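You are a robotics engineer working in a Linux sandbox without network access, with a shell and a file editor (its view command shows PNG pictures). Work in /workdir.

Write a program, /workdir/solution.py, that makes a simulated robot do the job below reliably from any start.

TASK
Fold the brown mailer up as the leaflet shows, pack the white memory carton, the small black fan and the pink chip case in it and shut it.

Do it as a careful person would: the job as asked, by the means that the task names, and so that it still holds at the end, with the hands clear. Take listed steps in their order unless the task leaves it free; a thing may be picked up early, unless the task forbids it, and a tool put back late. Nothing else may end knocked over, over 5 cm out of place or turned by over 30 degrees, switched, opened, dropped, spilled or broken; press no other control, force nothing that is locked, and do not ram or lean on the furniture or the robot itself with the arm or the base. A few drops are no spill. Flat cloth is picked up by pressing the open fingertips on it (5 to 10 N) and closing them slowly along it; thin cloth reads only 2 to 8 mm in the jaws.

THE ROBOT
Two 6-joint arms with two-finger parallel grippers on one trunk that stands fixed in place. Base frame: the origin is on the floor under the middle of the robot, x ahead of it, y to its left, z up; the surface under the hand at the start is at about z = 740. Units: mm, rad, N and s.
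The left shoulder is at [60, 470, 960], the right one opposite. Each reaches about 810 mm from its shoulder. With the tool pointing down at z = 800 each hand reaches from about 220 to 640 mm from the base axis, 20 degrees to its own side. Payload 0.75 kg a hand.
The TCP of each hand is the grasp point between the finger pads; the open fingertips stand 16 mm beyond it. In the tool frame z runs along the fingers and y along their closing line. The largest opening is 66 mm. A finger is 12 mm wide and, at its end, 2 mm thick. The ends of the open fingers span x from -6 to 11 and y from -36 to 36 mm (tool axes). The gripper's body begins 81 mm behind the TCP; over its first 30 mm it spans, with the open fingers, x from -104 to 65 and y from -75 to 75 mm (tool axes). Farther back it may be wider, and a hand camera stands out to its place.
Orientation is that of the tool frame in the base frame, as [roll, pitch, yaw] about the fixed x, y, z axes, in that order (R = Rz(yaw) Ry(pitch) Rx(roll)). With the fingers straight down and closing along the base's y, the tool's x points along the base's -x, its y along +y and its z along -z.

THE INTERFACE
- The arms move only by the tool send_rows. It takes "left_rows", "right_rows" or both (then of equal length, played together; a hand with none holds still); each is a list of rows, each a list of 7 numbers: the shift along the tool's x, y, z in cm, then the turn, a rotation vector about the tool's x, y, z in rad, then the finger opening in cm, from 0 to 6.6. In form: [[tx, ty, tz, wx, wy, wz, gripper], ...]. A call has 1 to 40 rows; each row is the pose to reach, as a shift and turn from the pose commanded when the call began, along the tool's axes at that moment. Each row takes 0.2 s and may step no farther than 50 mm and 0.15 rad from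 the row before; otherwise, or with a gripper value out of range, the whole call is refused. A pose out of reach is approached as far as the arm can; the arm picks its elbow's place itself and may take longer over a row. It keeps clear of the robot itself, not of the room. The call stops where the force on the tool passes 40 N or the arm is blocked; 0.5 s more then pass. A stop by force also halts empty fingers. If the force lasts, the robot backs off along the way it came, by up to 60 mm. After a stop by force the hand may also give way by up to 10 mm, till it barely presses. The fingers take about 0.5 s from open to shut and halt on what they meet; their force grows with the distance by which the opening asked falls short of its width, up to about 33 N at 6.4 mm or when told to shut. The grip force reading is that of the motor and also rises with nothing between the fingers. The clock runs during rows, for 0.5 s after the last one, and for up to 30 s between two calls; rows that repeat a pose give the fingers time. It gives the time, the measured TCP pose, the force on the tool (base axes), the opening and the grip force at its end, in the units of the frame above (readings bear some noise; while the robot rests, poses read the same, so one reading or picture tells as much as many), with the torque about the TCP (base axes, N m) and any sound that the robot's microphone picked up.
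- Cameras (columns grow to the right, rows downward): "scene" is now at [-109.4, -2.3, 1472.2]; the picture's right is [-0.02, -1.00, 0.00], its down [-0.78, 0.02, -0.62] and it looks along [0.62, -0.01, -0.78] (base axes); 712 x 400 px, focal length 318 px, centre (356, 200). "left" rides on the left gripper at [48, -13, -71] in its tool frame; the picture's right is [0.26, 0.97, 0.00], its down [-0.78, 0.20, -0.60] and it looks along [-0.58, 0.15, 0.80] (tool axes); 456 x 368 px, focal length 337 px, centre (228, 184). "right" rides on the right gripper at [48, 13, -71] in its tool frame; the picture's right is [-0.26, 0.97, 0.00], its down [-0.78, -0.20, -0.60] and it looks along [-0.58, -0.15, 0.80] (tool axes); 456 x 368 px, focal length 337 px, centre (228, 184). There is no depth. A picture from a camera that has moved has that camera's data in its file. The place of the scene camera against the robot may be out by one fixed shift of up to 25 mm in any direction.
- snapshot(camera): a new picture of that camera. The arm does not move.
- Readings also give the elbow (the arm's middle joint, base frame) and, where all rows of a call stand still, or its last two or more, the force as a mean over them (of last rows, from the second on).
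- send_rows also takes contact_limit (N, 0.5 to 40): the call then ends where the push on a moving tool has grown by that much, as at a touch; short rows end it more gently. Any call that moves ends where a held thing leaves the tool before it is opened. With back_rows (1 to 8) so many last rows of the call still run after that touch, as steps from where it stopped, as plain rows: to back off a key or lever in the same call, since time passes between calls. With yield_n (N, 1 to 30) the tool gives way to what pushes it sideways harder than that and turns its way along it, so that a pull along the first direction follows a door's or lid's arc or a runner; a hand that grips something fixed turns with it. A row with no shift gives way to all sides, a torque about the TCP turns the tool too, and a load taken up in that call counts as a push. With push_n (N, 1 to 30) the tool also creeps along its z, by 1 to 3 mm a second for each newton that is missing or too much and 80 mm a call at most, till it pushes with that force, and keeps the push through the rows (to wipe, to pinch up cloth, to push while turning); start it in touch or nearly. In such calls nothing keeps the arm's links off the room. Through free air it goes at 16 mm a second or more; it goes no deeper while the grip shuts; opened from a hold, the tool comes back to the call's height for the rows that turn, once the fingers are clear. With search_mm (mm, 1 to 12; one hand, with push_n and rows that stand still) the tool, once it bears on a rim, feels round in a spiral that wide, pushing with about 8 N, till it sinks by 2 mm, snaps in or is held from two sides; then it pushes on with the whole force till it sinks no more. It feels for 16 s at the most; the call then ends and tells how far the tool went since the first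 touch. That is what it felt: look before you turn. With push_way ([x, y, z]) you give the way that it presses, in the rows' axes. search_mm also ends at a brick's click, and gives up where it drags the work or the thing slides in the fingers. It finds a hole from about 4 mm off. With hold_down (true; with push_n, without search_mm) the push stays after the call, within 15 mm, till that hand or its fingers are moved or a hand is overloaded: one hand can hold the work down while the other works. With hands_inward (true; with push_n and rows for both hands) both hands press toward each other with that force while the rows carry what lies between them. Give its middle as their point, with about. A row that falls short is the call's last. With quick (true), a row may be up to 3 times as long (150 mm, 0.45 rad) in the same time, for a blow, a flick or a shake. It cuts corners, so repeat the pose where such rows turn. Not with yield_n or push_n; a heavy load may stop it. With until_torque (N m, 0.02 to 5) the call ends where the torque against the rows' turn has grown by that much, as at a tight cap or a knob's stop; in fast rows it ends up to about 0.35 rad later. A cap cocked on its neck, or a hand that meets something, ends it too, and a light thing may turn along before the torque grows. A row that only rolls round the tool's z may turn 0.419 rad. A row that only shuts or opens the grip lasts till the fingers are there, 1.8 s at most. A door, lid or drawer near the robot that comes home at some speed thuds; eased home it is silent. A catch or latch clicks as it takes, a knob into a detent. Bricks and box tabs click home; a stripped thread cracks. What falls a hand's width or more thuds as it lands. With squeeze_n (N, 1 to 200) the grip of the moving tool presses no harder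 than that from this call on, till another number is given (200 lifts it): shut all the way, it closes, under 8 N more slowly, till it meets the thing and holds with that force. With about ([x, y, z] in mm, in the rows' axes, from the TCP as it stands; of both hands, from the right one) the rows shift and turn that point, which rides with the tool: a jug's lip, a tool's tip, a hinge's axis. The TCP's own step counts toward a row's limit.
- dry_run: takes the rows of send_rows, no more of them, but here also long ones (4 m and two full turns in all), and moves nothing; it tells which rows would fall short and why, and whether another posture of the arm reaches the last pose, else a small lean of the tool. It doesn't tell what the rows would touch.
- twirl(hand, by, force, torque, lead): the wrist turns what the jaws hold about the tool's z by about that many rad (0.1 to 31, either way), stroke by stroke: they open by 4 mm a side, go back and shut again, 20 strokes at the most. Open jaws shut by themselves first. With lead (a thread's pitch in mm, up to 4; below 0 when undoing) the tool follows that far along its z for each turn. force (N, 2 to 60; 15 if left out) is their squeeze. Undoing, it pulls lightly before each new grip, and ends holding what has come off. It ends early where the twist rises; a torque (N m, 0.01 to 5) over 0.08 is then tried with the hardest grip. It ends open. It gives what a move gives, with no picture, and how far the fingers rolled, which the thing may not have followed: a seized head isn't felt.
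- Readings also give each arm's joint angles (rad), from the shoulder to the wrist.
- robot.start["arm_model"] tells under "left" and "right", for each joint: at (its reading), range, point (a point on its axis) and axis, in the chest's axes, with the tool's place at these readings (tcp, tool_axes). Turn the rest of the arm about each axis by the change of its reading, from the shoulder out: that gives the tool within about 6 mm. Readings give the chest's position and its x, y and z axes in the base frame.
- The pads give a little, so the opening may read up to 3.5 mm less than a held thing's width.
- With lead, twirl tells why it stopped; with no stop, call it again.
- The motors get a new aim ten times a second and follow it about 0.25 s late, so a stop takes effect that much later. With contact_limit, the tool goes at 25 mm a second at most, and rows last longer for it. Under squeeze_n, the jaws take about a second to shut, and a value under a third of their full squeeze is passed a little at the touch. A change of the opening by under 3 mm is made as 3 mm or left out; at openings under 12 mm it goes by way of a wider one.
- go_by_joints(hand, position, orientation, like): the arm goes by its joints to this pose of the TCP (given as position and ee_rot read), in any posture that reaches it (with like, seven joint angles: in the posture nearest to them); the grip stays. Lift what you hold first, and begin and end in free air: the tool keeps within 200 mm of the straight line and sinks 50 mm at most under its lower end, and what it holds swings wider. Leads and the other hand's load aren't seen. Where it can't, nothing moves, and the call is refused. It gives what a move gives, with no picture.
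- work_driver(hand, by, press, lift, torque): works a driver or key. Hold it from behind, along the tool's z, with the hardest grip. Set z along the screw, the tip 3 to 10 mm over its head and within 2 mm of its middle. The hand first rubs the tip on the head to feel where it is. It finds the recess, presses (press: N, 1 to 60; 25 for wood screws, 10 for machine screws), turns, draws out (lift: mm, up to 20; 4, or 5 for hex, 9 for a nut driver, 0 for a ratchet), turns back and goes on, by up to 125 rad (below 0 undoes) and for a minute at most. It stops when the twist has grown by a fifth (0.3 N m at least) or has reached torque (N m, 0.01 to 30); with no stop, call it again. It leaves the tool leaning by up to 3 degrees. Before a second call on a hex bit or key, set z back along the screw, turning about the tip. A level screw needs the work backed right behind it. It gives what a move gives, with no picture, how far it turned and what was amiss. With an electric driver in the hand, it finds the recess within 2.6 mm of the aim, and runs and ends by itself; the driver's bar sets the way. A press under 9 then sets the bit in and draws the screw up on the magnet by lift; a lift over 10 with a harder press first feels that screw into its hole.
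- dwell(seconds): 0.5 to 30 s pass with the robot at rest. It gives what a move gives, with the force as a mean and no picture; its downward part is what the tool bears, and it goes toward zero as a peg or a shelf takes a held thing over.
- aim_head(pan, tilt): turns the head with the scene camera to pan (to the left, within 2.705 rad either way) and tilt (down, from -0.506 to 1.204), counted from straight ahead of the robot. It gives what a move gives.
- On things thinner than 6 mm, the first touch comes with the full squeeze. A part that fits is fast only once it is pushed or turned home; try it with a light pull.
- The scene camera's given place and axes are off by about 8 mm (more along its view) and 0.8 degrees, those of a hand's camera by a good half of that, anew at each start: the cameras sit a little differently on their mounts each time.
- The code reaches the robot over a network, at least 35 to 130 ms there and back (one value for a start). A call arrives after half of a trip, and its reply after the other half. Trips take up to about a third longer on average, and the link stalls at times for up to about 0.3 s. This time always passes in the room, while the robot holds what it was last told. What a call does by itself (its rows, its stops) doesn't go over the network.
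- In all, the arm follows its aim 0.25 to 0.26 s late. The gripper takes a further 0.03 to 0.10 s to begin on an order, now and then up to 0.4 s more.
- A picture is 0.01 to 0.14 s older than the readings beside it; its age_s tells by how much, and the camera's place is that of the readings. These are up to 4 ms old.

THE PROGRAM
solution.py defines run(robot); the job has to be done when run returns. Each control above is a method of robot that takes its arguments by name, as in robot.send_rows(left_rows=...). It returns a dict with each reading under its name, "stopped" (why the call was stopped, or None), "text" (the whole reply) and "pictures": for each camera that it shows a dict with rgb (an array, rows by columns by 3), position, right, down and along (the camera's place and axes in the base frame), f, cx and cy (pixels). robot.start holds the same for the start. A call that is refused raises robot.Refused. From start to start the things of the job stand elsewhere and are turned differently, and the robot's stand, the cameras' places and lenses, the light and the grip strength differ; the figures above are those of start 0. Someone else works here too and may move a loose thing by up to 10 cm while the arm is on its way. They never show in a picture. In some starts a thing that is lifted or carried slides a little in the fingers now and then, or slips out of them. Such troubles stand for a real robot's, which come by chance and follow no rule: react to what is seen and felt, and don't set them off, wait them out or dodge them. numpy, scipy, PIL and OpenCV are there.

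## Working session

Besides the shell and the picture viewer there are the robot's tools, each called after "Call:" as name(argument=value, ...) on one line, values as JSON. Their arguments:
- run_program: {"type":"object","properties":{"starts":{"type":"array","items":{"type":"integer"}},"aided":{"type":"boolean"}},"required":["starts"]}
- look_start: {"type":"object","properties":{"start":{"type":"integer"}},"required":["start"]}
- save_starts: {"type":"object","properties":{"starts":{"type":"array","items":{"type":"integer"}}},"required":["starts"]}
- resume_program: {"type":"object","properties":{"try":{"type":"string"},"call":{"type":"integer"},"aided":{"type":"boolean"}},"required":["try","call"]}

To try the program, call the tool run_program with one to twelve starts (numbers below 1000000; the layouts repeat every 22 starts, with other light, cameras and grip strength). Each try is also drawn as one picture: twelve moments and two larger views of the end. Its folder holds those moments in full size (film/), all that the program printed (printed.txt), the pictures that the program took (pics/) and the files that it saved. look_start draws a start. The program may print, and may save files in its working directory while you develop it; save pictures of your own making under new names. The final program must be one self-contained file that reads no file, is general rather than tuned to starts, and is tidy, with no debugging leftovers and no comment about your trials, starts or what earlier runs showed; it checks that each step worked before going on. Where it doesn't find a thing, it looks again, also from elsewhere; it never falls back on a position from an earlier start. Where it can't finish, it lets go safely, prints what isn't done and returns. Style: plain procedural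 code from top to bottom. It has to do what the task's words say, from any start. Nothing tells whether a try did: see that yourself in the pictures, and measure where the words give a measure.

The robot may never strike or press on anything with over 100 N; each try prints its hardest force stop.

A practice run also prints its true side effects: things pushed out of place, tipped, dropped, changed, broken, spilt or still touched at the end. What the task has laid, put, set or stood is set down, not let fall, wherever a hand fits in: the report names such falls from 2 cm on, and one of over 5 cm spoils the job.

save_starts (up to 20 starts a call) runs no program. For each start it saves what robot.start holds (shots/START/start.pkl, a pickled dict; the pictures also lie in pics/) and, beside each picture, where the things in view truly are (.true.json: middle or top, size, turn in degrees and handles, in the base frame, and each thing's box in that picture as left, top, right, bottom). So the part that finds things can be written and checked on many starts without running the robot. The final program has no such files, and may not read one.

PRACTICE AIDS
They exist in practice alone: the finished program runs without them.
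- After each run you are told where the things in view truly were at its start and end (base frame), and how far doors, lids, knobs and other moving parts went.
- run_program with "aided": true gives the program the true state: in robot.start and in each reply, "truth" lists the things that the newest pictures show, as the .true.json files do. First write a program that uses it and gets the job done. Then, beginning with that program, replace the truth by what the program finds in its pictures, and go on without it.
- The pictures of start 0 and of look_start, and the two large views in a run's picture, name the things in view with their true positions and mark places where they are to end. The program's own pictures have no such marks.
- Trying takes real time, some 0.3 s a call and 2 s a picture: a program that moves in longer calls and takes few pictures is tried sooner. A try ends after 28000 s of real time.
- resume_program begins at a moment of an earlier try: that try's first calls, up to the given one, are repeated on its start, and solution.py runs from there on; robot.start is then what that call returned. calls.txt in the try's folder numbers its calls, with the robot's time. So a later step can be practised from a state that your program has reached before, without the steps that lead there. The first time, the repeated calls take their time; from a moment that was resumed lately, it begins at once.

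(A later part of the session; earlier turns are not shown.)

```bash
cd /workdir; cat src/e_fold.py
```

```text
# ---------------------------------------------------------------- handling the mailer

def on_box(R, p, point=TIP):
    """The tool pose that puts a point of the tool at p, with R and p given in the mailer's frame."""
    return NOW['box'] @ at(R, p, point)


def on_panel(panel, point, angles):
    return apply(folded(angles)[panel], point)


def on_lid(back, lid, r, v):
    return on_panel('lid', [121.9 + r, v, CARD / 2], dict(back=back, lid=lid))


def fingertip(side, width):
    return np.array([3., side * width / 2, 16])


def low_finger(R, width):
    return fingertip(-np.sign(R[2, 1]), width)


def press(hand, R, p, force, grip, point=TIP):
    p = np.asarray(p, float)
    swing(hand, on_box(R, p + 65 * Z, point), [on_box(R, p, point)], grip=grip, squeeze_n=200)
    place(hand, on_box(R, p + 9 * Z, point), tolerance=1.5)
    move(hand, on_box(R, p, point), step=6, push=-force * Z)
    ARM[hand]['way'] = np.zeros(6)
    move(hand, aimed(hand), push=-force * Z, rest=0)


def hold_down(hand, u, v, force, grip, least_tilt=30, bound_for=None):
    """Press on the flat card, leaning the hand as its reach asks, here and where the mailer is bound for."""
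    reach = max((apply(box, [u, v, 0])[:2] - ARM[hand]['points'][0][:2]
                 for box in (NOW['box'], bound_for) if box is not None), key=np.linalg.norm)
    azimuth = np.degrees(np.arctan2(reach[1], reach[0])) - heading(NOW['box'])
    tilt = np.clip((np.linalg.norm(reach) - 550) / 3.5, least_tilt, 45)
    press(hand, lean(azimuth, tilt, azimuth), [u, v, CARD + tilt / 9], force, grip)


def leave(hand, *shifts, **options):
    """Move a hand by shifts given in the mailer's frame, one after the other."""
    start = aimed(hand)
    move(hand, [pose(np.eye(3), NOW['box'][:3, :3] @ shift) @ start for shift in np.cumsum(shifts, 0)], **options)


def carry(hand, x, y, yaw, force=0, **leeway):
    """Slide the mailer by the part that a hand holds."""
    goal = spot(x, y, yaw, **leeway)
    move(hand, goal @ inverse(NOW['box']) @ aimed(hand), step=15, push=-force * Z)
    NOW['box'] = goal


def holds(hand, thinnest=1., thickest=5.):
    return thinnest < ARM[hand]['width'] < thickest


# ---------------------------------------------------------------- the front and back walls

def drag(goal, side, least_tilt):
    """Slide the mailer with a finger of each hand pressed on its flat side flaps."""
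    for attempt in attempts('the mailer does not slide into place', 6):
        rest = inverse(NOW['box']) @ goal
        if np.linalg.norm(rest[:2, 3]) < 8 + 2 * attempt and abs(heading(rest)) < 3.5 + attempt:
            return
        for hand in HANDS:
            v = side * SIDES[hand]
            ahead = side < 150 and apply(NOW['box'], [35, v, 0])[0] < max(300, NOW['edge'] + 25)
            hold_down(hand, 88 if ahead else 35, v, 10, 0, least_tilt, goal)
        stages = [NOW['box'] @ pose(turn(Z, heading(rest) * share), rest[:3, 3] * share) for share in (.25, .5, .75, 1)]
        paths = {hand: [at(aimed(hand)[:3, :3], apply(box @ inverse(NOW['box']) @ aimed(hand), TIP)) for box in stages]
                 for hand in HANDS}
        travel(paths, step=8, push={hand: 5 * unit((paths[hand][-1] - aimed(hand))[:3, 3] + Z) - 10 * Z for hand in HANDS})
        travel({hand: [raised(backed(tool(hand), 40), 30)] for hand in HANDS})
        NOW['box'] = goal
        look()


def crack_lid():
    """Close a fingertip on the edge of the left wing and lift it until the lid's crease gives."""
    R = lean(199, 4, 109)
    press('left', R, [225.5, 114.6, -3], 2, 66, low_finger(R, 66))
    unload('left')
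    set_grip('left', 42, rest=3, squeeze_n=10)
    arc = ((1, 86, 9), (4, 83, 13), (10, 82, 17), (18, 84, 21), (26, 84, 25), (34, 84, 25), (42, 85, 25), (50, 86, 25))
    move('left', [on_box(lean(199, tilt, 109), on_lid(0, lid, r, np.interp(lid, [15, 45], [107, 110])) - Z, low_finger(R, 32))
                  for lid, r, tilt in arc], grip=32, step=4, rest=0)
    lift('left', 35)
    look('right', lid=16, back=0)


def stand_lid_up():
    """Push the raised wing's edge up with one finger, slide along to the lid and pinch it."""
    contact = low_finger(lean(199, 22, 109), 50) - 16 * Z
    path = [on_box(lean(np.interp(a, [20, 80], [199, 180]), np.interp(a, [40, 90], [22, 0]), np.interp(a, [20, 80], [109, 90])),
                   on_lid(0, a, np.interp(a, [10, 30], [96, 94]), 113), contact)
            for a in np.linspace(np.clip(angle('lid'), 11, 80), 91, 17)]
    outside = pose(np.eye(3), NOW['box'][:3, :3] @ [16, 2, -1.5]) @ path[0]
    swing('left', raised(outside, 65), path, grip=50, squeeze_n=200)
    place('left', outside, tolerance=2)
    move('left', path, step=10, rest=0)
    R = lean(0, 0, 90)
    move('left', [on_box(R, on_lid(0, 91, 94, 48), contact), on_box(R, [122, 48, 96])], step=15)
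    set_grip('left', 0, rest=2)
    NOW['angles'].update(back=3, lid=86)


def pinch_standing_lid():
    grip = on_box(lean(180, 90 - angle('back') - angle('lid'), 90), on_lid(angle('back'), angle('lid'), 86, 48))
    swing('left', backed(grip, 115), [grip], grip=50, squeeze_n=200)
    place('left', grip, tolerance=3)
    set_grip('left', 0, rest=2)


def take_lid():
    for _ in attempts('the lid does not come up', 12):
        if angle('back') + angle('lid') > 65:
            pinch_standing_lid()
        else:
            drag(spot(max(285, NOW['edge'] + 20), 140, -3, (10, 5, 0, -5, -10), (0, -10, -20), left=[294, 135, 266]), 122, 0)
            hold_down('right', 62, -34, 15, 66, 41)
            if angle('lid') < 6:
                crack_lid()
            if angle('lid') >= 6:
                stand_lid_up()
            leave('right', [0, 0, 15], [-50, -80, 60])
        if holds('left'):
            return
        leave('left', [0, 0, 0], [0, 120, 20], grip=66)
        look(lid=angle('lid') / 2, back=angle('back'))


def crease_front():
    """With the front wall pressed flat, lift the base by the lid: that breaks the front crease."""
    def lifted(a):
        return on_box(lean(180, np.interp(a, [0, 60], [0, 8]), 90),
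                      [-59 + np.interp(a, [0, 60], [0, 12]), 48, 89] + 178 * turn(Y, -a)[:, 0])
    carry('left', max(396, NOW['edge'] + 130), 160, -15, turns=(0, -5, -10), right=[-97, -190, 145], left=[122, 48, 296])
    look('left', back=3, lid=86)
    hold_down('right', -80, -52, 14, 0)
    move('left', [lifted(a) for a in range(8, 65, 8)], step=12)
    wait(5)
    leave('right', [0, 0, 10], [-30, -40, 58])
    move('left', [lifted(a) for a in (48, 32, 16, 0)], step=15)
    look('left', front=32, back=3, lid=86)


def lid_grip(back):
    """The left hand's pose, pinching the lid, that holds the back wall at an angle."""
    upright = np.interp(back, [10, 60, 110, 130, 160], [90, 78, 78, 85, 105])
    lag = np.interp(back, [10, 80, 105, 130], [0, 11, 11, 6])
    return on_box(lean(180, 90 - upright + lag, 90), on_lid(back, upright - back, 86, 48))


def raise_back():
    carry('left', 368, 160, -8, turns=(0, -5, -10), right=[-37, -180, 145], left=[165, 48, 327])
    look('left', back=angle('back'), lid=angle('lid'))
    hold_down('right', -20, -45, 17, 66)
    forward_push = NOW['box'][:3, :3] @ [-3, 0, 0]
    move('left', [lid_grip(a) for a in (*range(5, 96, 15), 104) if a > angle('back') - 5], step=12, push=forward_push)
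    for force in (6, 10, 14, 18):
        move('left', lid_grip(122), step=12, push=forward_push - force * Z, rest=2)
        if NOW['reply']['left_force'][2] > 8:
            break
    leave('right', [0, -5, 20], [-20, -70, 60], [-30, -50, 50])
    move('left', lid_grip(135), step=10, push=-force * Z)
    look('left', back=132, lid=-52)


def overfold_back():
    """Card springs back by two fifths, so the wall goes far past upright and stays there a while."""
    move('left', [lid_grip(a) for a in (135, 145)], step=10, push=-6 * Z)
    for back in (152, 157, 161, 163, 163, 164, 164, 165, 165):
        move('left', lid_grip(back), step=10, push=-(back - 150.) * Z)
        wait(5)
        if tip('left')[2] < apply(lid_grip(156), TIP)[2]:
            break
    wait(6)
    move('left', [lid_grip(a) for a in (150, 135, 120)] + [on_box(lean(180, 12, 90), on_lid(100, -22, 86, 48))], step=15)
    set_grip('left', 66, rest=2)
    leave('left', [8, 30, 5], [0, 100, 5], [-60, 30, 10])
    look(back=90, lid=-24, left_back_ear=-35, right_back_ear=-35)


def front_grip(front, sideways=0, high=2):
    """The left hand's pose, pinching the front wall, that holds it at an angle."""
    return on_box(turn(Y, front - 90) @ lean(-90, sideways, -90),
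                  on_panel('front', [-59 - 44, 55, CARD / 2], dict(front=front)) + high * Z)


def take_front():
    """Pinch the front wall's raised edge and turn the wall upright; the hand then leans out of the way."""
    R = lean(0, 32, -90)

    def over(depth):
        edge = on_panel('front', [-122, 55, CARD / 2], NOW['angles'])
        return on_box(R, edge + (4 - .1 * depth) * turn(Y, -32)[:, 0] + depth * R[:, 2])
    for _ in attempts('the front wall does not stay in the fingers'):
        drag(spot(415, 140, -23, (0, -5, -10)), 200, 25)
        swing('left', over(-70), [over(19), front_grip(105), front_grip(90, 33)], grip=44, squeeze_n=200)
        place('left', [over(-15), over(19)], tolerance=2)
        set_grip('left', 0, rest=2)
        lift('left', 24, step=8)
        if holds('left', 1, 8):
            break
        lift('left', 50, grip=44)
        look(front=angle('front'))
    move('left', [front_grip(a) for a in (65, 80, 95, 105)], step=12)
    move('left', front_grip(90), step=15)
    move('left', [front_grip(90, sideways, 0) for sideways in (10, 20, 33)], step=15, push=-4 * Z)
    NOW['angles']['front'] = 88


def fold_walls():
    for _ in attempts('the front and back walls do not stay up', 5):
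        if not holds('left'):
            take_lid()
        if angle('front') < 22:
            crease_front()
        if angle('front') >= 22 and holds('left'):
            raise_back()
        if angle('back') > 115 and holds('left'):
            overfold_back()
        if angle('back') > 78 and not holds('left'):
            break
    take_front()


# ---------------------------------------------------------------- the ears and the side walls

def behind_ear(side, wall, ear, high, out, gap):
    """A point behind an ear that stands at an angle on its upright wall."""
    name = '%s %s ear' % (side, wall)
    return on_panel(name, [(59 + high) * (1 if wall == 'back' else -1), SIDES[side] * (95 + out), CARD / 2 - gap],
                    {wall: 88, name: ear})


def fold_front_ear(hand):
    R, end = (lean(-85, 28, -115), 153) if hand == 'left' else (lean(110, 33, 185), 164)

    def behind(ear, high=30, out=40, gap=10):
        return on_box(R, behind_ear(hand, 'front', ear, high, out, gap))
    swing(hand, behind(0, 90, 75, 22), [behind(0), behind(end)], grip=0, squeeze_n=200)
    place(hand, behind(0, gap=22), tolerance=3)
    move(hand, [behind(ear) for ear in (*range(0, 121, 20), 135, 150, end)], step=12)
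    wait(8)
    move(hand, [behind(ear, gap=12) for ear in (140, 120, 100, 80, 60)] + [behind(60, 60, 90, 15)], step=20)


def fold_back_ear(hand):
    """The closed fingers go in under the wing, behind the ear, and sweep it round."""
    s = SIDES[hand]
    R = lean(-82 * s, 45, -150 * s)

    def behind(ear, gap=6, out=42):
        return on_box(lean(-s * np.interp(ear, [50, 150], [82, 72]), np.interp(ear, [50, 120], [45, 40]), -150 * s),
                      behind_ear(hand, 'back', ear, 20, out, gap))

    def beside(u, v, z):
        return on_box(R, [u, s * v, z])
    way_in = [beside(118, 170, 36), beside(118, 122, 17)]
    sweep = [beside(95, 130, 17), beside(70, 137, 17)] + [behind(ear) for ear in (25, 50, 75, 100, 120, 135, 150, 156)]
    way_out = [behind(140, 12), behind(120, 12, 38), behind(100, 12, 33), behind(80, 12, 33), beside(26, 190, 50), beside(10, 210, 100)]
    swing(hand, beside(60, 215, 70), way_in + sweep + way_out, grip=0)
    place(hand, way_in, tolerance=3)
    move(hand, sweep, step=12)
    wait(8)
    move(hand, way_out, step=20)


def raise_side(hand, holder, pivot):
    """The holder tips the mailer, a finger goes under the side flap, and lifts it against the ears."""
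    s, held = SIDES[hand], aimed(holder)
    R = lean(-112 * s, 40, -22 * s)
    finger = low_finger(R, 66)

    def under(outer, out):
        return on_box(R, on_panel(hand + ' outer', [25, s * (98.25 + out), 0], {hand + ' outer': outer}), finger)

    def beside(v, z):
        return on_box(R, [25, s * v, z], finger)
    swing(hand, beside(265, 80), [under(0, 112), under(97, 100)], grip=66)
    tipping = turn(X, s * np.degrees(64 / (229 + pivot)))
    axis = np.array([0, -s * pivot, 0])
    move(holder, NOW['box'] @ pose(tipping, axis - tipping @ axis) @ inverse(NOW['box']) @ held, step=10)
    place(hand, [beside(245, 36), beside(232, 24), beside(210, 15)], tolerance=3)
    move(holder, held, step=10, push=-10 * Z)
    move(hand, [under(a, np.interp(a, [7, 40, 90], [113, 110, 100])) for a in (14, 20, 28, 36, 48, 60, 75, 90, 97)], step=12)
    wait(3)
    move(hand, [under(a, 105) for a in (75, 55, 35)] + [under(35, 150), beside(280, 140)], step=20)


def right_back_wall(hand):
    """Pull the back wall upright by its ear, which would else stand in the way of the rolled flap."""
    R, v = lean(0, 20, 180), 95 * SIDES[hand]
    swing(hand, on_box(R, [-5, v, 140]), [on_box(R, [18, v, 20])], grip=40, squeeze_n=200)
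    place(hand, [on_box(R, [12, v, 76]), on_box(R, [28, v, 32])], tolerance=2, tries=2)
    set_grip(hand, 0, rest=3)
    set_grip(hand, 0, squeeze_n=6)
    move(hand, on_box(R, [19, v, 22]), step=4, push=-4 * Z, rest=3)
    set_grip(hand, 40, rest=2, squeeze_n=200)
    move(hand, on_box(R, [-5, v, 140]))


def roll_side(hand):
    """One finger rolls the flap over the ears, both squeeze it, and a push down clicks its tabs home."""
    s, R = SIDES[hand], lean(0, 0, 180)

    def inner_finger(v, z, width=66):
        return on_box(R, [0, s * v, z], fingertip(-s * np.sign(R[1, 1]), width))
    swing(hand, inner_finger(230, 120), [inner_finger(62, 28)], grip=66, squeeze_n=200)
    place(hand, inner_finger(215, 68), tolerance=3)
    move(hand, [inner_finger(*p) for p in ((180, 75), (150, 92), (120, 102), (100, 104), (80, 101), (62, 92), (54, 76), (52, 56))], step=12)
    for v, z, width in ((54, 50, 54), (58, 36, 46), (64, 24, 38), (72, 18, 30)):
        move(hand, inner_finger(v, z, width), grip=width, step=10, rest=2)
    move(hand, on_box(R, [0, s * 94, 23]), grip=0, step=3)
    set_grip(hand, 0, rest=3)
    for z in (17, 12):
        if NOW['clicks'] < 2:
            move(hand, on_box(R, [0, s * 94, z]), rest=3, step=4, push=-5 * Z, squeeze_n=6)
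    move(hand, on_box(R, [0, s * 94, 23]), rest=3, squeeze_n=200)


def fold_ears(hand, holder):
    folds = {hand + ' front ear': fold_front_ear, hand + ' back ear': fold_back_ear}
    for attempt in attempts('the %s ears do not stay in' % hand, 4):
        for name, fold in folds.items():
            if angle(name) < 84:
                fold(hand)
        look(holder, **dict.fromkeys(folds, 92))
        if min(map(angle, folds)) >= 81 - 2 * attempt:
            return


def raise_flap(hand, holder, pivot):
    for _ in attempts('the %s flap does not come up' % hand):
        raise_side(hand, holder, pivot)
        look(holder, **{hand + ' outer': 46})
        if angle(hand + ' outer') > 30:
            return


def lock_wall(hand, holder):
    """Roll a side flap in until both its tabs have clicked; the hand keeps its grip on the finished wall."""
    locked = {hand + ' outer': 90, hand + ' top': 82, hand + ' inner': 98, hand + ' front ear': 90, hand + ' back ear': 90}
    NOW['clicks'] = 0
    for _ in attempts('the %s wall does not lock' % hand, 4):
        roll_side(hand)
        if NOW['clicks'] >= 2 and holds(hand, 5, 12):
            NOW['angles'].update(locked)
            return
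        set_grip(hand, 50, rest=2)
        lift(hand, 100)
        look(holder, **locked)


def fold_sides():
    carry('left', 402, 130, -22, 8, turns=(0, -3), right=[4, -167, 198])
    look('left', front=88)
    fold_ears('right', 'left')
    raise_flap('right', 'left', 229)
    carry('left', 355, 92, 0, 5, right=[-3, -81, 266])
    look('left')
    right_back_wall('right')
    lock_wall('right', 'left')
    set_grip('left', 24, rest=2)
    move('left', backed(aimed('left'), 75))
    carry('right', 365, 105, -5, 5)
    look('right', front=87, back=88, lid=-12)
    fold_ears('left', 'right')
    raise_flap('left', 'right', 99)
    lock_wall('left', 'right')
```

```bash
cd /workdir; cat src/g_shut.py; tail -22 solution.py | cut -c1-160; cat s; echo; cat o
```

```text
# ---------------------------------------------------------------- the wings, the tuck and the lid

def tuck_grip(lid, tuck, v, yaw, sideways=0, depth=22):
    """The pose of a hand that pinches the tuck, leaning sideways toward the side that it is not on."""
    point = on_panel('tuck', [236.1 + depth, v, CARD / 2], dict(back=88, lid=lid, tuck=tuck))
    return on_box(turn(Y, 2 - lid - tuck) @ lean(yaw, sideways, yaw), point)


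def take_tuck(hand):
    """Pinch the tuck with the hand leaning aside, and hold the lid upright by it."""
    def holding(lid):
        return tuck_grip(lid, 0, 45 * SIDES[hand], -90 * SIDES[hand], 45, 25)
    for _ in attempts('the tuck does not stay in the fingers'):
        grip = holding(angle('back') + angle('lid') - 88)
        swing(hand, backed(grip, 75), [holding(0)], grip=66, squeeze_n=200)
        place(hand, grip, tolerance=3)
        set_grip(hand, 0, rest=3)
        if holds(hand):
            move(hand, holding(0), step=10, push=-5 * Z)
            return
        let_go_of_tuck(hand)


def let_go_of_tuck(hand):
    set_grip(hand, 66, rest=2)
    move(hand, backed(aimed(hand), 80))
    look(lid=-10)


def fold_wing(hand, holder):
    """Sweep a wing far round with closed fingers, while the other hand holds the lid."""
    s, name = SIDES[hand], hand + ' wing'
    R = lean(-80 * s, 70, -80 * s)

    def behind(wing, out=36, gap=6):
        return on_box(R, on_panel(name, [190, s * (87.3 + out), CARD / 2 - gap], {'back': 88, name: wing}))
    for attempt in attempts('the %s wing does not stay in' % hand):
        start, end = min(angle(name), 0) - 5, 157 + 4 * attempt
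        swing(hand, behind(start, 110, 25), [behind(-20), behind(end)], grip=0, squeeze_n=200)
        place(hand, behind(start, gap=18), tolerance=3)
        move(hand, [behind(wing) for wing in (*range(0, 141, 20), 150, end)], step=12)
        wait(10)
        move(hand, [behind(wing, gap=10) for wing in (140, 120, 100, 80, 60)] + [behind(50, 110, 15)], step=20)
        look(holder, lid=0, **{name: 90})
        if angle(name) > 83 - 4 * attempt:
            return


def hold_wall():
    """Nudge the mailer with the right fingertips to know where its wall is, then press on its top, clear of the wing."""
    corner = [-1.7, 0, 16]

    def fingertips(v, z):
        return on_box(lean(90, 70, 90), [0, v, z], corner)
    swing('right', fingertips(-160, 110), [fingertips(-93, 58)], grip=56, squeeze_n=200)
    place('right', [fingertips(-125, 66), fingertips(-112, 59)], tolerance=2)
    move('right', fingertips(-93, 59), step=3, rest=2)
    NOW['box'] = NOW['box'] @ pose(np.eye(3), Y * (apply(inverse(NOW['box']), tip('right', corner))[1] + 99.6))
    move('right', [fingertips(-106, 60), fingertips(-106, 88)], step=10)
    place('right', fingertips(-93.5, 83), step=6)
    move('right', fingertips(-93.5, 74), step=4, push=-7 * Z)


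def leave_wall():
    leave('right', [0, -6, 16], [0, -100, 50])


def fold_tuck():
    """Pinch the tuck, fold it over, and bring the lid forward with it."""
    def path(*stages):
        return [tuck_grip(lid, tuck, 30, -90) for lid, tuck in stages]
    lid = angle('back') + angle('lid') - 88
    way_in = [tuck_grip(lid, max(angle('tuck'), -lid), 30, -90, sideways) for sideways in (40, 0)]
    swing('left', backed(way_in[0], 85), way_in + path((-20, 108), (34, 54)), grip=56, squeeze_n=200)
    place('left', way_in, tolerance=3, step=20)
    set_grip('left', 0, rest=3)
    if holds('left'):
        move('left', path((-3, 15), (-5, 30), (-8, 50), (-12, 70), (-16, 90), (-20, 108)), step=12, push=-2 * Z)
        move('left', path((-10, 98), (5, 83), (20, 68), (34, 54)), step=12, push=-2 * Z)
    set_grip('left', 40, rest=3)
    move('left', backed(aimed('left'), 45))
    lift('left', 75)
    look('right', lid=6, tuck=54)


def steer_lid():
    """The front fingertip steers the tuck in behind the front wall; the rear one presses the lid down."""
    def on_tuck(lid, tuck, tilt, high=0):
        point = on_panel('tuck', [236.1 + 30, 35, 0], dict(back=90, lid=lid, tuck=tuck))
        return on_box(turn(Y, -tilt) @ lean(0, 0, -90), point + high * Z, fingertip(-1, 56))

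    def on_top(lid, tilt, width):
        point = on_panel('lid', [121.9 + 62, 35, 0], dict(back=90, lid=lid))
        return on_box(turn(Y, -tilt) @ lean(0, 0, -90), point, fingertip(1, width + 2))
    lid, tuck = angle('back') + angle('lid') - 90, angle('tuck')
    stages = ((lid, tuck, 0), (16, tuck + 16, 0), (28, 90, 0), (40, 108, 0), (50, 115, 5), (60, 115, 10), (68, 115, 15))
    path = [on_tuck(max(lid, stage), max(tuck, bend), tilt) for stage, bend, tilt in stages]
    swing('left', on_tuck(lid, tuck, 10, 42), path, grip=54, squeeze_n=200)
    place('left', on_tuck(lid, tuck, 0, 10), tolerance=2)
    move('left', path, step=8)
    if (tip('left') - apply(path[-1], TIP))[2] < 5.5:
        move('left', on_top(69, 12, 54), step=8)
        move('left', on_top(70, 0, 66), grip=66, step=8)
        move('left', [on_top(lid, 0, 66) for lid in (78, 85, 91)], step=5, push=-4 * Z, rest=3)
        lift('left', 70)
    else:
        move('left', [*path[-2::-1], on_tuck(lid, tuck, 10, 42)], step=15)


def press_lid(force):
    """Press the lid down near its front edge."""
    top = on_panel('lid', [215, 0, 0], NOW['angles'])
    R = lean(-55, 20, -55)
    swing('left', on_box(R, top + 65 * Z), [on_box(R, [top[0], 0, 64])], grip=50, squeeze_n=200)
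    move('left', [on_box(R, top + 8 * Z), on_box(R, [top[0], 0, 64])], step=8, push=-force * Z, rest=4)
    lift('left', 70)


def shut():
    take_wall('left')
    carry('left', 360, 85, -5, 3)
    let_go_of_wall('left')
    look()
    take_tuck('right')
    fold_wing('left', 'right')
    let_go_of_tuck('right')
    take_tuck('left')
    fold_wing('right', 'left')
    carry('left', 408, 96, 0)
    let_go_of_tuck('left')
    for attempt in attempts('the lid does not shut', 5):
        if angle('back') + angle('lid') > 155 and angle('tuck') > 80:
            press_lid(6 + 2 * attempt)
        else:
            hold_wall()
            if angle('tuck') < 35:
                fold_tuck()
            if angle('tuck') >= 35:
                steer_lid()
            leave_wall()
        look(lid=90, tuck=90, back=90)
        if angle('back') + angle('lid') > 177.5 and angle('tuck') > 75:
            return


# ---------------------------------------------------------------- the job

def let_go():
    """Put back an item that is still held, open both hands and draw them clear."""
    if ARM['right']['grip'] == 0 and holds('right', 30, 56) and 'taken from' in NOW:
        lift_clear('right')
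        swing('right', raised(NOW['taken from'], 80))
        set_down(NOW['taken from'])
    for hand in HANDS:
        set_grip(hand, min(66, ARM[hand]['width'] + 24), rest=3, squeeze_n=200)
        move(hand, backed(tool(hand), 70))
        lift_clear(hand)
    stand_back()


def survey():
    calibrate()
    NOW['edge'] = near_edge(picture('scene'))
    look()


def run(robot):
    connect(robot, robot.start)
    steps = [(survey, 'finding the mailer'), (fold_walls, 'folding the front and back walls'),
             (fold_sides, 'folding the side walls'), (pack_all, 'packing'), (shut, 'shutting the lid')]
    for done, (step, _) in enumerate(steps):
        try:
            step()
        except (GiveUp, robot.Refused) as trouble:
            print('Stopped: %s. Not done: %s.' % (trouble, ', '.join(name for _, name in steps[done:])))
            with suppress(GiveUp, robot.Refused):
                let_go()
            return
    print('The mailer is folded, packed and shut.')
    except GiveUp as e: say('GIVEUP',e,[f.name for f in traceback.extract_tb(sys.exc_info()[2])][1:]); print('GIVEUP',e)
    finally:
        say('END t',NOW['reply']['t'],' '.join('%s=%.0f'%(short(k),v) for k,v in DBG['A'].items())); keep(); pickle.dump(DBG['S'],open('states.pkl','wb'))
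def crack_lid():
    k=int(NOW.setdefault('variant',int(abs(ARM['left']['zero'][0])*1e4+abs(ARM['left']['offset'][3])*1e5)%4))
    step,bias,squeeze=[(10,0,10),(4,6,16),(10,6,16),(7,0,10)][k]
    R = lean(199, 4, 109)
    press('left', R, [225.5, 114.6, -3], 2, 66, low_finger(R, 66))
    unload('left')
    set_grip('left', 42, rest=3, squeeze_n=10)
    arc = ((1, 86, 9), (4, 83, 13), (10, 82, 17), (18, 84, 21), (26, 84, 25), (34, 84, 25), (42, 85, 25), (50, 86, 25))
    if k==3: arc=((1, 86, 10), (4, 83, 18), (10, 82, 26), (18, 83, 30), (26, 84, 30), (34, 84, 28), (42, 85, 25), (50, 86, 25))
    a0=DBG['A'].get('lid',0)
    move('left', [on_box(lean(199, tilt, 109), on_lid(0, lid, r-bias*np.interp(lid,[1,10,26,42],[0,1,1,0]), np.interp(lid, [15, 45], [107, 110])) - Z, low_finge
                  for lid, r, tilt in arc], grip=32, step=step, rest=0, squeeze_n=squeeze)
    say('TRIAL',k,'rest %.1f'%a0,'-> %.1f'%DBG['A'].get('lid',0),slip())
    lift('left', 35)
    look('right', lid=16, back=0)

AID=[]
import base64
STATE=pickle.loads(base64.b64decode(b'gAROLg=='))
#!/bin/bash
# s RUN [tail lines]: short view of all starts of a run
for d in $(ls -d /workdir/runs/${1}*); do echo "== ${d##*/}"; grep -E "${P:-STOP|PACKED|HEARD|DONE}" $d/out.txt | sed 's/stopped in row//;s/the force on the tool passed its limit at 40 N.*/40N/;s/ar as the arm can: //' | cut -c1-${W:-130} | head -${H:-10}; tail -${2:-2} $d/out.txt | cut -c1-${W:-170}; done

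#!/bin/bash
for d in $(ls -d /workdir/runs/${1}* | tail -${N:-1}); do echo $d; cut -c1-${W:-260} $d/out.txt; done
```

Call:
run_program(starts=[1,3,4,5,6,7,9,13,14,16,18,19], aided=true)

```text
start 1: the program ran to its end; ended at 671 s after 388 calls; force stops 1, the hardest at 40 N; side effects: none; picture: runs/072_start1/film.png
truly, at the start (base frame, mm): brown mailer middle [334.0, 189.0, 741.0], turned -62.0 degrees; white memory carton middle [521.0, -195.0, 756.0], turned 10.0 degrees; brown mailer inside top [337.0, 191.0, 743.0], turned -62.0 degrees; small black fan middle [536.0, -279.0, 756.0], turned 14.0 degrees; pink chip case middle [507.0, -114.0, 756.0], turned 5.0 degrees; brown mailer front wall middle [254.0, 147.0, 741.0], turned to 0.0 degrees (shut 90.0, open 0.0); brown mailer right outer wall middle [395.0, 74.0, 741.0], turned to -0.0 degrees (shut 90.0, open 0.0); brown mailer right front ear middle [312.0, 40.0, 741.0], turned to -0.0 degrees (shut 90.0, open 0.0); brown mailer back wall middle [414.0, 232.0, 741.0], turned to -0.0 degrees (shut 90.0, open 0.0); brown mailer left front ear middle [198.0, 254.0, 741.0], turned to -0.0 degrees (shut 90.0, open 0.0); brown mailer left outer wall middle [273.0, 304.0, 741.0], turned to -0.0 degrees (shut 90.0, open 0.0); brown mailer right wall top middle [411.0, 43.0, 741.0], turned to 0.0 degrees (shut 90.0, open 0.0); brown mailer right back ear middle [469.0, 124.0, 741.0], turned to 0.0 degrees (shut 90.0, open 0.0); brown mailer left wall top middle [256.0, 335.0, 741.0], turned to 0.0 degrees (shut 90.0, open 0.0); brown mailer left back ear middle [356.0, 338.0, 741.0], turned to 0.0 degrees (shut 90.0, open 0.0); brown mailer right inner wall middle [427.0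, 13.0, 741.0], turned to 0.0 degrees (shut 90.0, open 0.0)
truly, at the end (base frame, mm): brown mailer middle [376.0, 150.0, 741.0], turned -101.0 degrees; white memory carton middle [521.0, -195.0, 756.0], turned 10.0 degrees; brown mailer inside top [380.0, 149.0, 743.0], turned -101.0 degrees; small black fan middle [536.0, -279.0, 756.0], turned 14.0 degrees; pink chip case middle [507.0, -114.0, 756.0], turned 5.0 degrees; brown mailer left front ear middle [315.0, 285.0, 756.0], turned to 0.2 degrees (shut 90.0, open 0.0); brown mailer left lid wing middle [488.0, 241.0, 856.0], turned to -1.4 degrees (shut 90.0, open 0.0); brown mailer left inner wall middle [414.0, 346.0, 742.0], turned to -0.1 degrees (shut 90.0, open 0.0); brown mailer left wall top middle [407.0, 312.0, 742.0], turned to 0.1 degrees (shut 90.0, open 0.0); brown mailer left outer wall middle [401.0, 278.0, 742.0], turned to 0.0 degrees (shut 90.0, open 0.0); brown mailer front wall middle [291.0, 167.0, 756.0], turned to 28.6 degrees (shut 90.0, open 0.0); brown mailer left back ear middle [476.0, 248.0, 769.0], turned to -40.6 degrees (shut 90.0, open 0.0); brown mailer lid middle [466.0, 133.0, 856.0], turned to -17.5 degrees (shut 90.0, open 0.0); brown mailer tuck flap middle [502.0, 126.0, 933.0], turned to -1.3 degrees (shut 90.0, open 0.0); brown mailer back wall middle [438.0, 138.0, 773.0], turned to 82.4 degrees (shut 90.0, open 0.0); order board middle [521.0, -195.0, 744.0], turned 10.0 degrees
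truly, parts that move: brown mailer front wall turns from 90 (shut) to 0 (open) degrees: 0 at the start, 0 to 55.6 on the way, 28.6 at the end; brown mailer right outer wall turns from 90 (shut) to 0 (open) degrees: -0 at the start, -1.8 to 4 on the way, 0 at the end; brown mailer right front ear turns from 90 (shut) to 0 (open) degrees: -0 at the start, -0.8 to 1.2 on the way, 0.4 at the end; brown mailer back wall turns from 90 (shut) to 0 (open) degrees: -0 at the start, -0 to 163.4 on the way, 82.4 at the end; brown mailer left front ear turns from 90 (shut) to 0 (open) degrees: -0 at the start, -0 to 0.3 on the way, 0.2 at the end; brown mailer left outer wall turns from 90 (shut) to 0 (open) degrees: -0 at the start, -0 to 1 on the way, 0 at the end; brown mailer right wall top turns from 90 (shut) to 0 (open) degrees: 0 at the start, -0.2 to 0.7 on the way, -0.1 at the end; brown mailer right back ear turns from 90 (shut) to 0 (open) degrees: 0 at the start, -45.3 to 1.4 on the way, -43.9 at the end
Stopped: the mailer does not slide into place. Not done: folding the front and back walls, folding the side walls, packing, shutting the lid.

start 3: the program ran to its end; ended at 1114 s after 564 calls; force stops 0; side effects: none; picture: runs/072_start3/film.png
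truly, at the start (base frame, mm): brown mailer middle [407.0, 193.0, 741.0], turned -90.0 degrees; white memory carton middle [469.0, -188.0, 756.0], turned -84.0 degrees; brown mailer inside top [411.0, 193.0, 743.0], turned -90.0 degrees; small black fan middle [385.0, -197.0, 756.0], turned -80.0 degrees; pink chip case middle [551.0, -179.0, 756.0], turned -89.0 degrees; brown mailer front wall middle [317.0, 193.0, 741.0], turned to 0.0 degrees (shut 90.0, open 0.0); brown mailer right outer wall middle [408.0, 63.0, 741.0], turned to -0.0 degrees (shut 90.0, open 0.0); brown mailer right front ear middle [318.0, 72.0, 741.0], turned to -0.0 degrees (shut 90.0, open 0.0); brown mailer back wall middle [498.0, 194.0, 741.0], turned to -0.0 degrees (shut 90.0, open 0.0); brown mailer right wall top middle [408.0, 29.0, 741.0], turned to 0.0 degrees (shut 90.0, open 0.0); brown mailer left front ear middle [318.0, 314.0, 741.0], turned to -0.0 degrees (shut 90.0, open 0.0); brown mailer left outer wall middle [407.0, 323.0, 741.0], turned to -0.0 degrees (shut 90.0, open 0.0); brown mailer right back ear middle [497.0, 73.0, 741.0], turned to 0.0 degrees (shut 90.0, open 0.0); brown mailer right inner wall middle [408.0, -6.0, 741.0], turned to 0.0 degrees (shut 90.0, open 0.0); order board middle [469.0, -188.0, 744.0], turned -84.0 degrees; brown mailer left back ear middle [496.0, 315.0, 741.0], turned to 0.0 degrees (shut 90.0, open 0.0)
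truly, at the end (base frame, mm): brown mailer left wall top middle [402.0, 196.0, 805.0], turned to 81.0 degrees (shut 90.0, open 0.0); brown mailer right wall top middle [399.0, 6.0, 805.0], turned to 81.5 degrees (shut 90.0, open 0.0); brown mailer left outer wall middle [402.0, 200.0, 773.0], turned to 89.6 degrees (shut 90.0, open 0.0); brown mailer left lid wing middle [402.0, 188.0, 779.0], turned to 90.5 degrees (shut 90.0, open 0.0); brown mailer right outer wall middle [399.0, 3.0, 773.0], turned to 89.6 degrees (shut 90.0, open 0.0); brown mailer left inner wall middle [402.0, 193.0, 775.0], turned to 98.2 degrees (shut 90.0, open 0.0); brown mailer right lid wing middle [400.0, 14.0, 779.0], turned to 90.5 degrees (shut 90.0, open 0.0); brown mailer right inner wall middle [399.0, 10.0, 775.0], turned to 97.7 degrees (shut 90.0, open 0.0); order board middle [469.0, -188.0, 744.0], turned -84.0 degrees; brown mailer lid middle [401.0, 101.0, 802.0], turned to 91.1 degrees (shut 90.0, open 0.0); brown mailer front wall middle [341.0, 102.0, 773.0], turned to 89.2 degrees (shut 90.0, open 0.0); brown mailer tuck flap middle [344.0, 102.0, 772.0], turned to 88.5 degrees (shut 90.0, open 0.0); brown mailer back wall middle [459.0, 100.0, 773.0], turned to 91.2 degrees (shut 90.0, open 0.0); red thumb nut middle [578.0, -492.0, 850.0], turned -90.0 degrees; blue t-shirt middle [702.0, 508.0, 784.0], its own corners (two of the hem, then the upper outer ends) [[608.0, 500.0, 743.0], [712.0, 526.0, 742.0], [621.0, 383.0, 752.0], [634.0, 567.0, 741.0]], the middle of its top edge [811.0, 476.0, 744.0], 12% lying open
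truly, parts that move: brown mailer front wall turns from 90 (shut) to 0 (open) degrees: 0 at the start, 0 to 96.3 on the way, 89.2 at the end; brown mailer right outer wall turns from 90 (shut) to 0 (open) degrees: -0 at the start, -1.5 to 90.5 on the way, 89.6 at the end; brown mailer right front ear turns from 90 (shut) to 0 (open) degrees: -0 at the start, -0.8 to 156.8 on the way, 89.6 at the end; brown mailer back wall turns from 90 (shut) to 0 (open) degrees: -0 at the start, -0.1 to 162.7 on the way, 91.2 at the end; brown mailer right wall top turns from 90 (shut) to 0 (open) degrees: 0 at the start, -0.3 to 98.1 on the way, 81.5 at the end; brown mailer left front ear turns from 90 (shut) to 0 (open) degrees: -0 at the start, -0 to 168.6 on the way, 89.5 at the end; brown mailer left outer wall turns from 90 (shut) to 0 (open) degrees: -0 at the start, -2.9 to 90.4 on the way, 89.6 at the end; brown mailer right back ear turns from 90 (shut) to 0 (open) degrees: 0 at the start, -45 to 149.9 on the way, 89.6 at the end
The mailer is folded, packed and shut.

start 4: the program ran to its end; ended at 1101 s after 566 calls; force stops 0; side effects: none; picture: runs/072_start4/film.png
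truly, at the start (base frame, mm): brown mailer middle [405.0, 150.0, 742.0], turned -70.0 degrees; white memory carton middle [384.0, -255.0, 756.0], turned -125.0 degrees; brown mailer inside top [409.0, 151.0, 743.0], turned -70.0 degrees; small black fan middle [315.0, -206.0, 756.0], turned -121.0 degrees; pink chip case middle [451.0, -302.0, 756.0], turned -130.0 degrees; brown mailer front wall middle [320.0, 119.0, 741.0], turned to 0.0 degrees (shut 90.0, open 0.0); order board middle [384.0, -255.0, 744.0], turned -125.0 degrees; brown mailer right front ear middle [363.0, 6.0, 741.0], turned to 0.0 degrees (shut 90.0, open 0.0); brown mailer right outer wall middle [449.0, 28.0, 742.0], turned to -0.0 degrees (shut 90.0, open 0.0); brown mailer left front ear middle [280.0, 233.0, 742.0], turned to -0.0 degrees (shut 90.0, open 0.0); brown mailer right wall top middle [461.0, -5.0, 742.0], turned to 0.0 degrees (shut 90.0, open 0.0); brown mailer back wall middle [490.0, 181.0, 742.0], turned to 0.1 degrees (shut 90.0, open 0.0); brown mailer left outer wall middle [361.0, 272.0, 742.0], turned to -0.0 degrees (shut 90.0, open 0.0); brown mailer right inner wall middle [473.0, -37.0, 742.0], turned to 0.0 degrees (shut 90.0, open 0.0); brown mailer right back ear middle [530.0, 67.0, 742.0], turned to -0.0 degrees (shut 90.0, open 0.0); brown mailer left wall top middle [349.0, 305.0, 742.0], turned to -0.0 degrees (shut 90.0, open 0.0)
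truly, at the end (base frame, mm): brown mailer left wall top middle [394.0, 193.0, 805.0], turned to 81.1 degrees (shut 90.0, open 0.0); brown mailer right wall top middle [392.0, 3.0, 805.0], turned to 81.7 degrees (shut 90.0, open 0.0); brown mailer left outer wall middle [394.0, 197.0, 773.0], turned to 89.6 degrees (shut 90.0, open 0.0); brown mailer left lid wing middle [395.0, 185.0, 779.0], turned to 90.7 degrees (shut 90.0, open 0.0); brown mailer left inner wall middle [394.0, 190.0, 775.0], turned to 98.1 degrees (shut 90.0, open 0.0); brown mailer right outer wall middle [392.0, 0.0, 773.0], turned to 89.6 degrees (shut 90.0, open 0.0); brown mailer right lid wing middle [393.0, 11.0, 779.0], turned to 89.2 degrees (shut 90.0, open 0.0); brown mailer right inner wall middle [392.0, 7.0, 774.0], turned to 97.6 degrees (shut 90.0, open 0.0); order board middle [384.0, -255.0, 744.0], turned -125.0 degrees; brown mailer lid middle [394.0, 98.0, 802.0], turned to 91.2 degrees (shut 90.0, open 0.0); brown mailer front wall middle [334.0, 99.0, 773.0], turned to 89.3 degrees (shut 90.0, open 0.0); brown mailer tuck flap middle [337.0, 99.0, 772.0], turned to 88.4 degrees (shut 90.0, open 0.0); brown mailer back wall middle [452.0, 98.0, 773.0], turned to 91.1 degrees (shut 90.0, open 0.0); blue t-shirt middle [702.0, 458.0, 784.0], its own corners (two of the hem, then the upper outer ends) [[608.0, 450.0, 743.0], [712.0, 476.0, 742.0], [621.0, 332.0, 752.0], [634.0, 517.0, 741.0]], the middle of its top edge [811.0, 426.0, 744.0], 12% lying open
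truly, parts that move: brown mailer front wall turns from 90 (shut) to 0 (open) degrees: 0 at the start, 0 to 101.1 on the way, 89.3 at the end; brown mailer right front ear turns from 90 (shut) to 0 (open) degrees: 0 at the start, -0.7 to 157.9 on the way, 90 at the end; brown mailer right outer wall turns from 90 (shut) to 0 (open) degrees: -0 at the start, -2.7 to 90.5 on the way, 89.6 at the end; brown mailer left front ear turns from 90 (shut) to 0 (open) degrees: -0 at the start, -0.1 to 165 on the way, 89.5 at the end; brown mailer right wall top turns from 90 (shut) to 0 (open) degrees: 0 at the start, -0.3 to 98 on the way, 81.7 at the end; brown mailer back wall turns from 90 (shut) to 0 (open) degrees: 0.1 at the start, -0.1 to 162.9 on the way, 91.1 at the end; brown mailer left outer wall turns from 90 (shut) to 0 (open) degrees: -0 at the start, -2.1 to 90.5 on the way, 89.6 at the end; brown mailer right inner wall turns from 90 (shut) to 0 (open) degrees: 0 at the start, -0.1 to 110.3 on the way, 97.6 at the end
The mailer is folded, packed and shut.

start 5: the program ran to its end; ended at 1072 s after 535 calls; force stops 0; side effects: none; picture: runs/072_start5/film.png
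truly, at the start (base frame, mm): brown mailer middle [324.0, 231.0, 741.0], turned -96.0 degrees; white memory carton middle [486.0, -197.0, 756.0], turned 32.0 degrees; brown mailer inside top [328.0, 231.0, 743.0], turned -96.0 degrees; small black fan middle [531.0, -269.0, 756.0], turned 36.0 degrees; pink chip case middle [443.0, -128.0, 756.0], turned 27.0 degrees; order board middle [486.0, -197.0, 744.0], turned 32.0 degrees; brown mailer right inner wall middle [301.0, 33.0, 741.0], turned to 0.0 degrees (shut 90.0, open 0.0); brown mailer right wall top middle [305.0, 67.0, 741.0], turned to 0.0 degrees (shut 90.0, open 0.0); brown mailer right outer wall middle [309.0, 102.0, 741.0], turned to -0.0 degrees (shut 90.0, open 0.0); brown mailer right back ear middle [399.0, 101.0, 741.0], turned to 0.0 degrees (shut 90.0, open 0.0); brown mailer right front ear middle [221.0, 121.0, 741.0], turned to -0.0 degrees (shut 90.0, open 0.0); brown mailer front wall middle [234.0, 241.0, 741.0], turned to 0.0 degrees (shut 90.0, open 0.0); brown mailer back wall middle [414.0, 221.0, 741.0], turned to -0.0 degrees (shut 90.0, open 0.0); brown mailer right lid wing middle [490.0, 101.0, 741.0], turned to 0.0 degrees (shut 90.0, open 0.0); brown mailer left outer wall middle [338.0, 360.0, 741.0], turned to -0.0 degrees (shut 90.0, open 0.0); brown mailer lid middle [502.0, 211.0, 741.0], turned to -0.0 degrees (shut 90.0, open 0.0)
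truly, at the end (base frame, mm): brown mailer left wall top middle [397.0, 195.0, 805.0], turned to 80.4 degrees (shut 90.0, open 0.0); brown mailer right wall top middle [397.0, 5.0, 805.0], turned to 82.3 degrees (shut 90.0, open 0.0); brown mailer left outer wall middle [397.0, 199.0, 773.0], turned to 89.6 degrees (shut 90.0, open 0.0); brown mailer right outer wall middle [397.0, 2.0, 773.0], turned to 89.6 degrees (shut 90.0, open 0.0); brown mailer left lid wing middle [398.0, 186.0, 779.0], turned to 92.0 degrees (shut 90.0, open 0.0); brown mailer left inner wall middle [397.0, 191.0, 775.0], turned to 98.8 degrees (shut 90.0, open 0.0); brown mailer right lid wing middle [397.0, 14.0, 779.0], turned to 91.1 degrees (shut 90.0, open 0.0); brown mailer right inner wall middle [397.0, 9.0, 774.0], turned to 97.0 degrees (shut 90.0, open 0.0); order board middle [488.0, -206.0, 744.0], turned 34.0 degrees; brown mailer lid middle [397.0, 100.0, 802.0], turned to 91.1 degrees (shut 90.0, open 0.0); brown mailer front wall middle [338.0, 100.0, 773.0], turned to 89.2 degrees (shut 90.0, open 0.0); brown mailer tuck flap middle [341.0, 100.0, 772.0], turned to 88.5 degrees (shut 90.0, open 0.0); brown mailer back wall middle [455.0, 100.0, 773.0], turned to 91.2 degrees (shut 90.0, open 0.0); red thumb nut middle [578.0, -492.0, 850.0], turned -90.0 degrees; blue t-shirt middle [702.0, 508.0, 784.0], its own corners (two of the hem, then the upper outer ends) [[608.0, 500.0, 743.0], [712.0, 526.0, 742.0], [621.0, 383.0, 752.0], [634.0, 567.0, 741.0]], the middle of its top edge [811.0, 476.0, 744.0], 12% lying open
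truly, parts that move: brown mailer right inner wall turns from 90 (shut) to 0 (open) degrees: 0 at the start, 0 to 110.5 on the way, 97 at the end; brown mailer right wall top turns from 90 (shut) to 0 (open) degrees: 0 at the start, -0.3 to 98.4 on the way, 82.3 at the end; brown mailer right outer wall turns from 90 (shut) to 0 (open) degrees: -0 at the start, -3.6 to 90.6 on the way, 89.6 at the end; brown mailer right back ear turns from 90 (shut) to 0 (open) degrees: 0 at the start, -45.1 to 158.9 on the way, 89.6 at the end; brown mailer right front ear turns from 90 (shut) to 0 (open) degrees: -0 at the start, -0.7 to 161.7 on the way, 89.6 at the end; brown mailer front wall turns from 90 (shut) to 0 (open) degrees: 0 at the start, 0 to 100.6 on the way, 89.2 at the end; brown mailer back wall turns from 90 (shut) to 0 (open) degrees: -0 at the start, -0.1 to 163 on the way, 91.2 at the end; brown mailer right lid wing turns from 90 (shut) to 0 (open) degrees: 0 at the start, -21.4 to 153.1 on the way, 91.1 at the end
The mailer is folded, packed and shut.

start 6: the program ran to its end; ended at 927 s after 531 calls; force stops 0; side effects: none; picture: runs/072_start6/film.png
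truly, at the start (base frame, mm): brown mailer middle [341.0, 49.0, 741.0], turned -77.0 degrees; white memory carton middle [401.0, -261.0, 756.0], turned -85.0 degrees; brown mailer inside top [345.0, 50.0, 743.0], turned -77.0 degrees; small black fan middle [316.0, -269.0, 756.0], turned -81.0 degrees; pink chip case middle [482.0, -254.0, 756.0], turned -90.0 degrees; brown mailer front wall middle [253.0, 29.0, 741.0], turned to 0.0 degrees (shut 90.0, open 0.0); brown mailer left front ear middle [227.0, 148.0, 741.0], turned to -0.0 degrees (shut 90.0, open 0.0); brown mailer left outer wall middle [312.0, 176.0, 741.0], turned to -0.0 degrees (shut 90.0, open 0.0); brown mailer right front ear middle [280.0, -89.0, 741.0], turned to -0.0 degrees (shut 90.0, open 0.0); order board middle [401.0, -261.0, 744.0], turned -85.0 degrees; brown mailer back wall middle [429.0, 69.0, 741.0], turned to -0.0 degrees (shut 90.0, open 0.0); brown mailer right outer wall middle [369.0, -78.0, 741.0], turned to -0.0 degrees (shut 90.0, open 0.0); brown mailer left wall top middle [305.0, 210.0, 741.0], turned to 0.0 degrees (shut 90.0, open 0.0); brown mailer left back ear middle [401.0, 187.0, 741.0], turned to 0.0 degrees (shut 90.0, open 0.0); brown mailer right wall top middle [377.0, -112.0, 741.0], turned to 0.0 degrees (shut 90.0, open 0.0); brown mailer left inner wall middle [297.0, 243.0, 741.0], turned to 0.0 degrees (shut 90.0, open 0.0)
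truly, at the end (base frame, mm): brown mailer middle [273.0, 142.0, 742.0], turned -88.0 degrees; white memory carton middle [401.0, -261.0, 756.0], turned -85.0 degrees; brown mailer inside top [277.0, 143.0, 743.0], turned -88.0 degrees; small black fan middle [316.0, -269.0, 756.0], turned -81.0 degrees; pink chip case middle [482.0, -254.0, 756.0], turned -90.0 degrees; brown mailer left inner wall middle [267.0, 342.0, 742.0], turned to -0.1 degrees (shut 90.0, open 0.0); brown mailer left wall top middle [268.0, 307.0, 742.0], turned to 0.3 degrees (shut 90.0, open 0.0); brown mailer left outer wall middle [269.0, 272.0, 741.0], turned to -0.0 degrees (shut 90.0, open 0.0); brown mailer left front ear middle [180.0, 261.0, 742.0], turned to 0.0 degrees (shut 90.0, open 0.0); brown mailer left back ear middle [358.0, 266.0, 742.0], turned to 0.3 degrees (shut 90.0, open 0.0); order board middle [401.0, -261.0, 744.0], turned -85.0 degrees; brown mailer left lid wing middle [450.0, 258.0, 742.0], turned to 0.2 degrees (shut 90.0, open 0.0); brown mailer front wall middle [183.0, 140.0, 742.0], turned to 0.1 degrees (shut 90.0, open 0.0); brown mailer back wall middle [363.0, 145.0, 741.0], turned to -0.0 degrees (shut 90.0, open 0.0); brown mailer lid middle [452.0, 148.0, 742.0], turned to 0.0 degrees (shut 90.0, open 0.0); brown mailer right inner wall middle [279.0, -57.0, 742.0], turned to -0.0 degrees (shut 90.0, open 0.0)
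truly, parts that move: brown mailer front wall turns from 90 (shut) to 0 (open) degrees: 0 at the start, 0 to 0.3 on the way, 0.1 at the end; brown mailer left front ear turns from 90 (shut) to 0 (open) degrees: -0 at the start, -0 to -0 on the way, 0 at the end; brown mailer left outer wall turns from 90 (shut) to 0 (open) degrees: -0 at the start, -0 to 0.2 on the way, -0 at the end; brown mailer right front ear turns from 90 (shut) to 0 (open) degrees: -0 at the start, -0 to 0.1 on the way, 0 at the end; brown mailer back wall turns from 90 (shut) to 0 (open) degrees: -0 at the start, -0 to -0 on the way, -0 at the end; brown mailer right outer wall turns from 90 (shut) to 0 (open) degrees: -0 at the start, -0 to 0.1 on the way, 0 at the end; brown mailer left wall top turns from 90 (shut) to 0 (open) degrees: 0 at the start, 0 to 0.4 on the way, 0.3 at the end; brown mailer left back ear turns from 90 (shut) to 0 (open) degrees: 0 at the start, 0 to 0.3 on the way, 0.3 at the end
Stopped: the lid does not come up. Not done: folding the front and back walls, folding the side walls, packing, shutting the lid.

start 7: the program ran to its end; ended at 764 s after 395 calls; force stops 2, the hardest at 48 N; side effects: none; picture: runs/072_start7/film.png
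truly, at the start (base frame, mm): brown mailer middle [281.0, 207.0, 741.0], turned -63.0 degrees; white memory carton middle [506.0, -163.0, 756.0], turned -3.0 degrees; brown mailer inside top [285.0, 209.0, 743.0], turned -63.0 degrees; small black fan middle [503.0, -248.0, 756.0], turned 1.0 degrees; pink chip case middle [510.0, -81.0, 756.0], turned -8.0 degrees; brown mailer back wall middle [362.0, 248.0, 741.0], turned to -0.0 degrees (shut 90.0, open 0.0); brown mailer right back ear middle [415.0, 139.0, 741.0], turned to 0.0 degrees (shut 90.0, open 0.0); brown mailer lid middle [442.0, 288.0, 741.0], turned to -0.0 degrees (shut 90.0, open 0.0); brown mailer right outer wall middle [339.0, 91.0, 741.0], turned to -0.0 degrees (shut 90.0, open 0.0); brown mailer right lid wing middle [492.0, 189.0, 741.0], turned to 0.0 degrees (shut 90.0, open 0.0); brown mailer right wall top middle [355.0, 60.0, 741.0], turned to 0.0 degrees (shut 90.0, open 0.0); brown mailer left back ear middle [307.0, 356.0, 741.0], turned to 0.0 degrees (shut 90.0, open 0.0); brown mailer front wall middle [200.0, 167.0, 741.0], turned to 0.0 degrees (shut 90.0, open 0.0); brown mailer left lid wing middle [393.0, 387.0, 741.0], turned to 0.0 degrees (shut 90.0, open 0.0); brown mailer right inner wall middle [370.0, 29.0, 741.0], turned to 0.0 degrees (shut 90.0, open 0.0); brown mailer left outer wall middle [223.0, 324.0, 741.0], turned to -0.0 degrees (shut 90.0, open 0.0)
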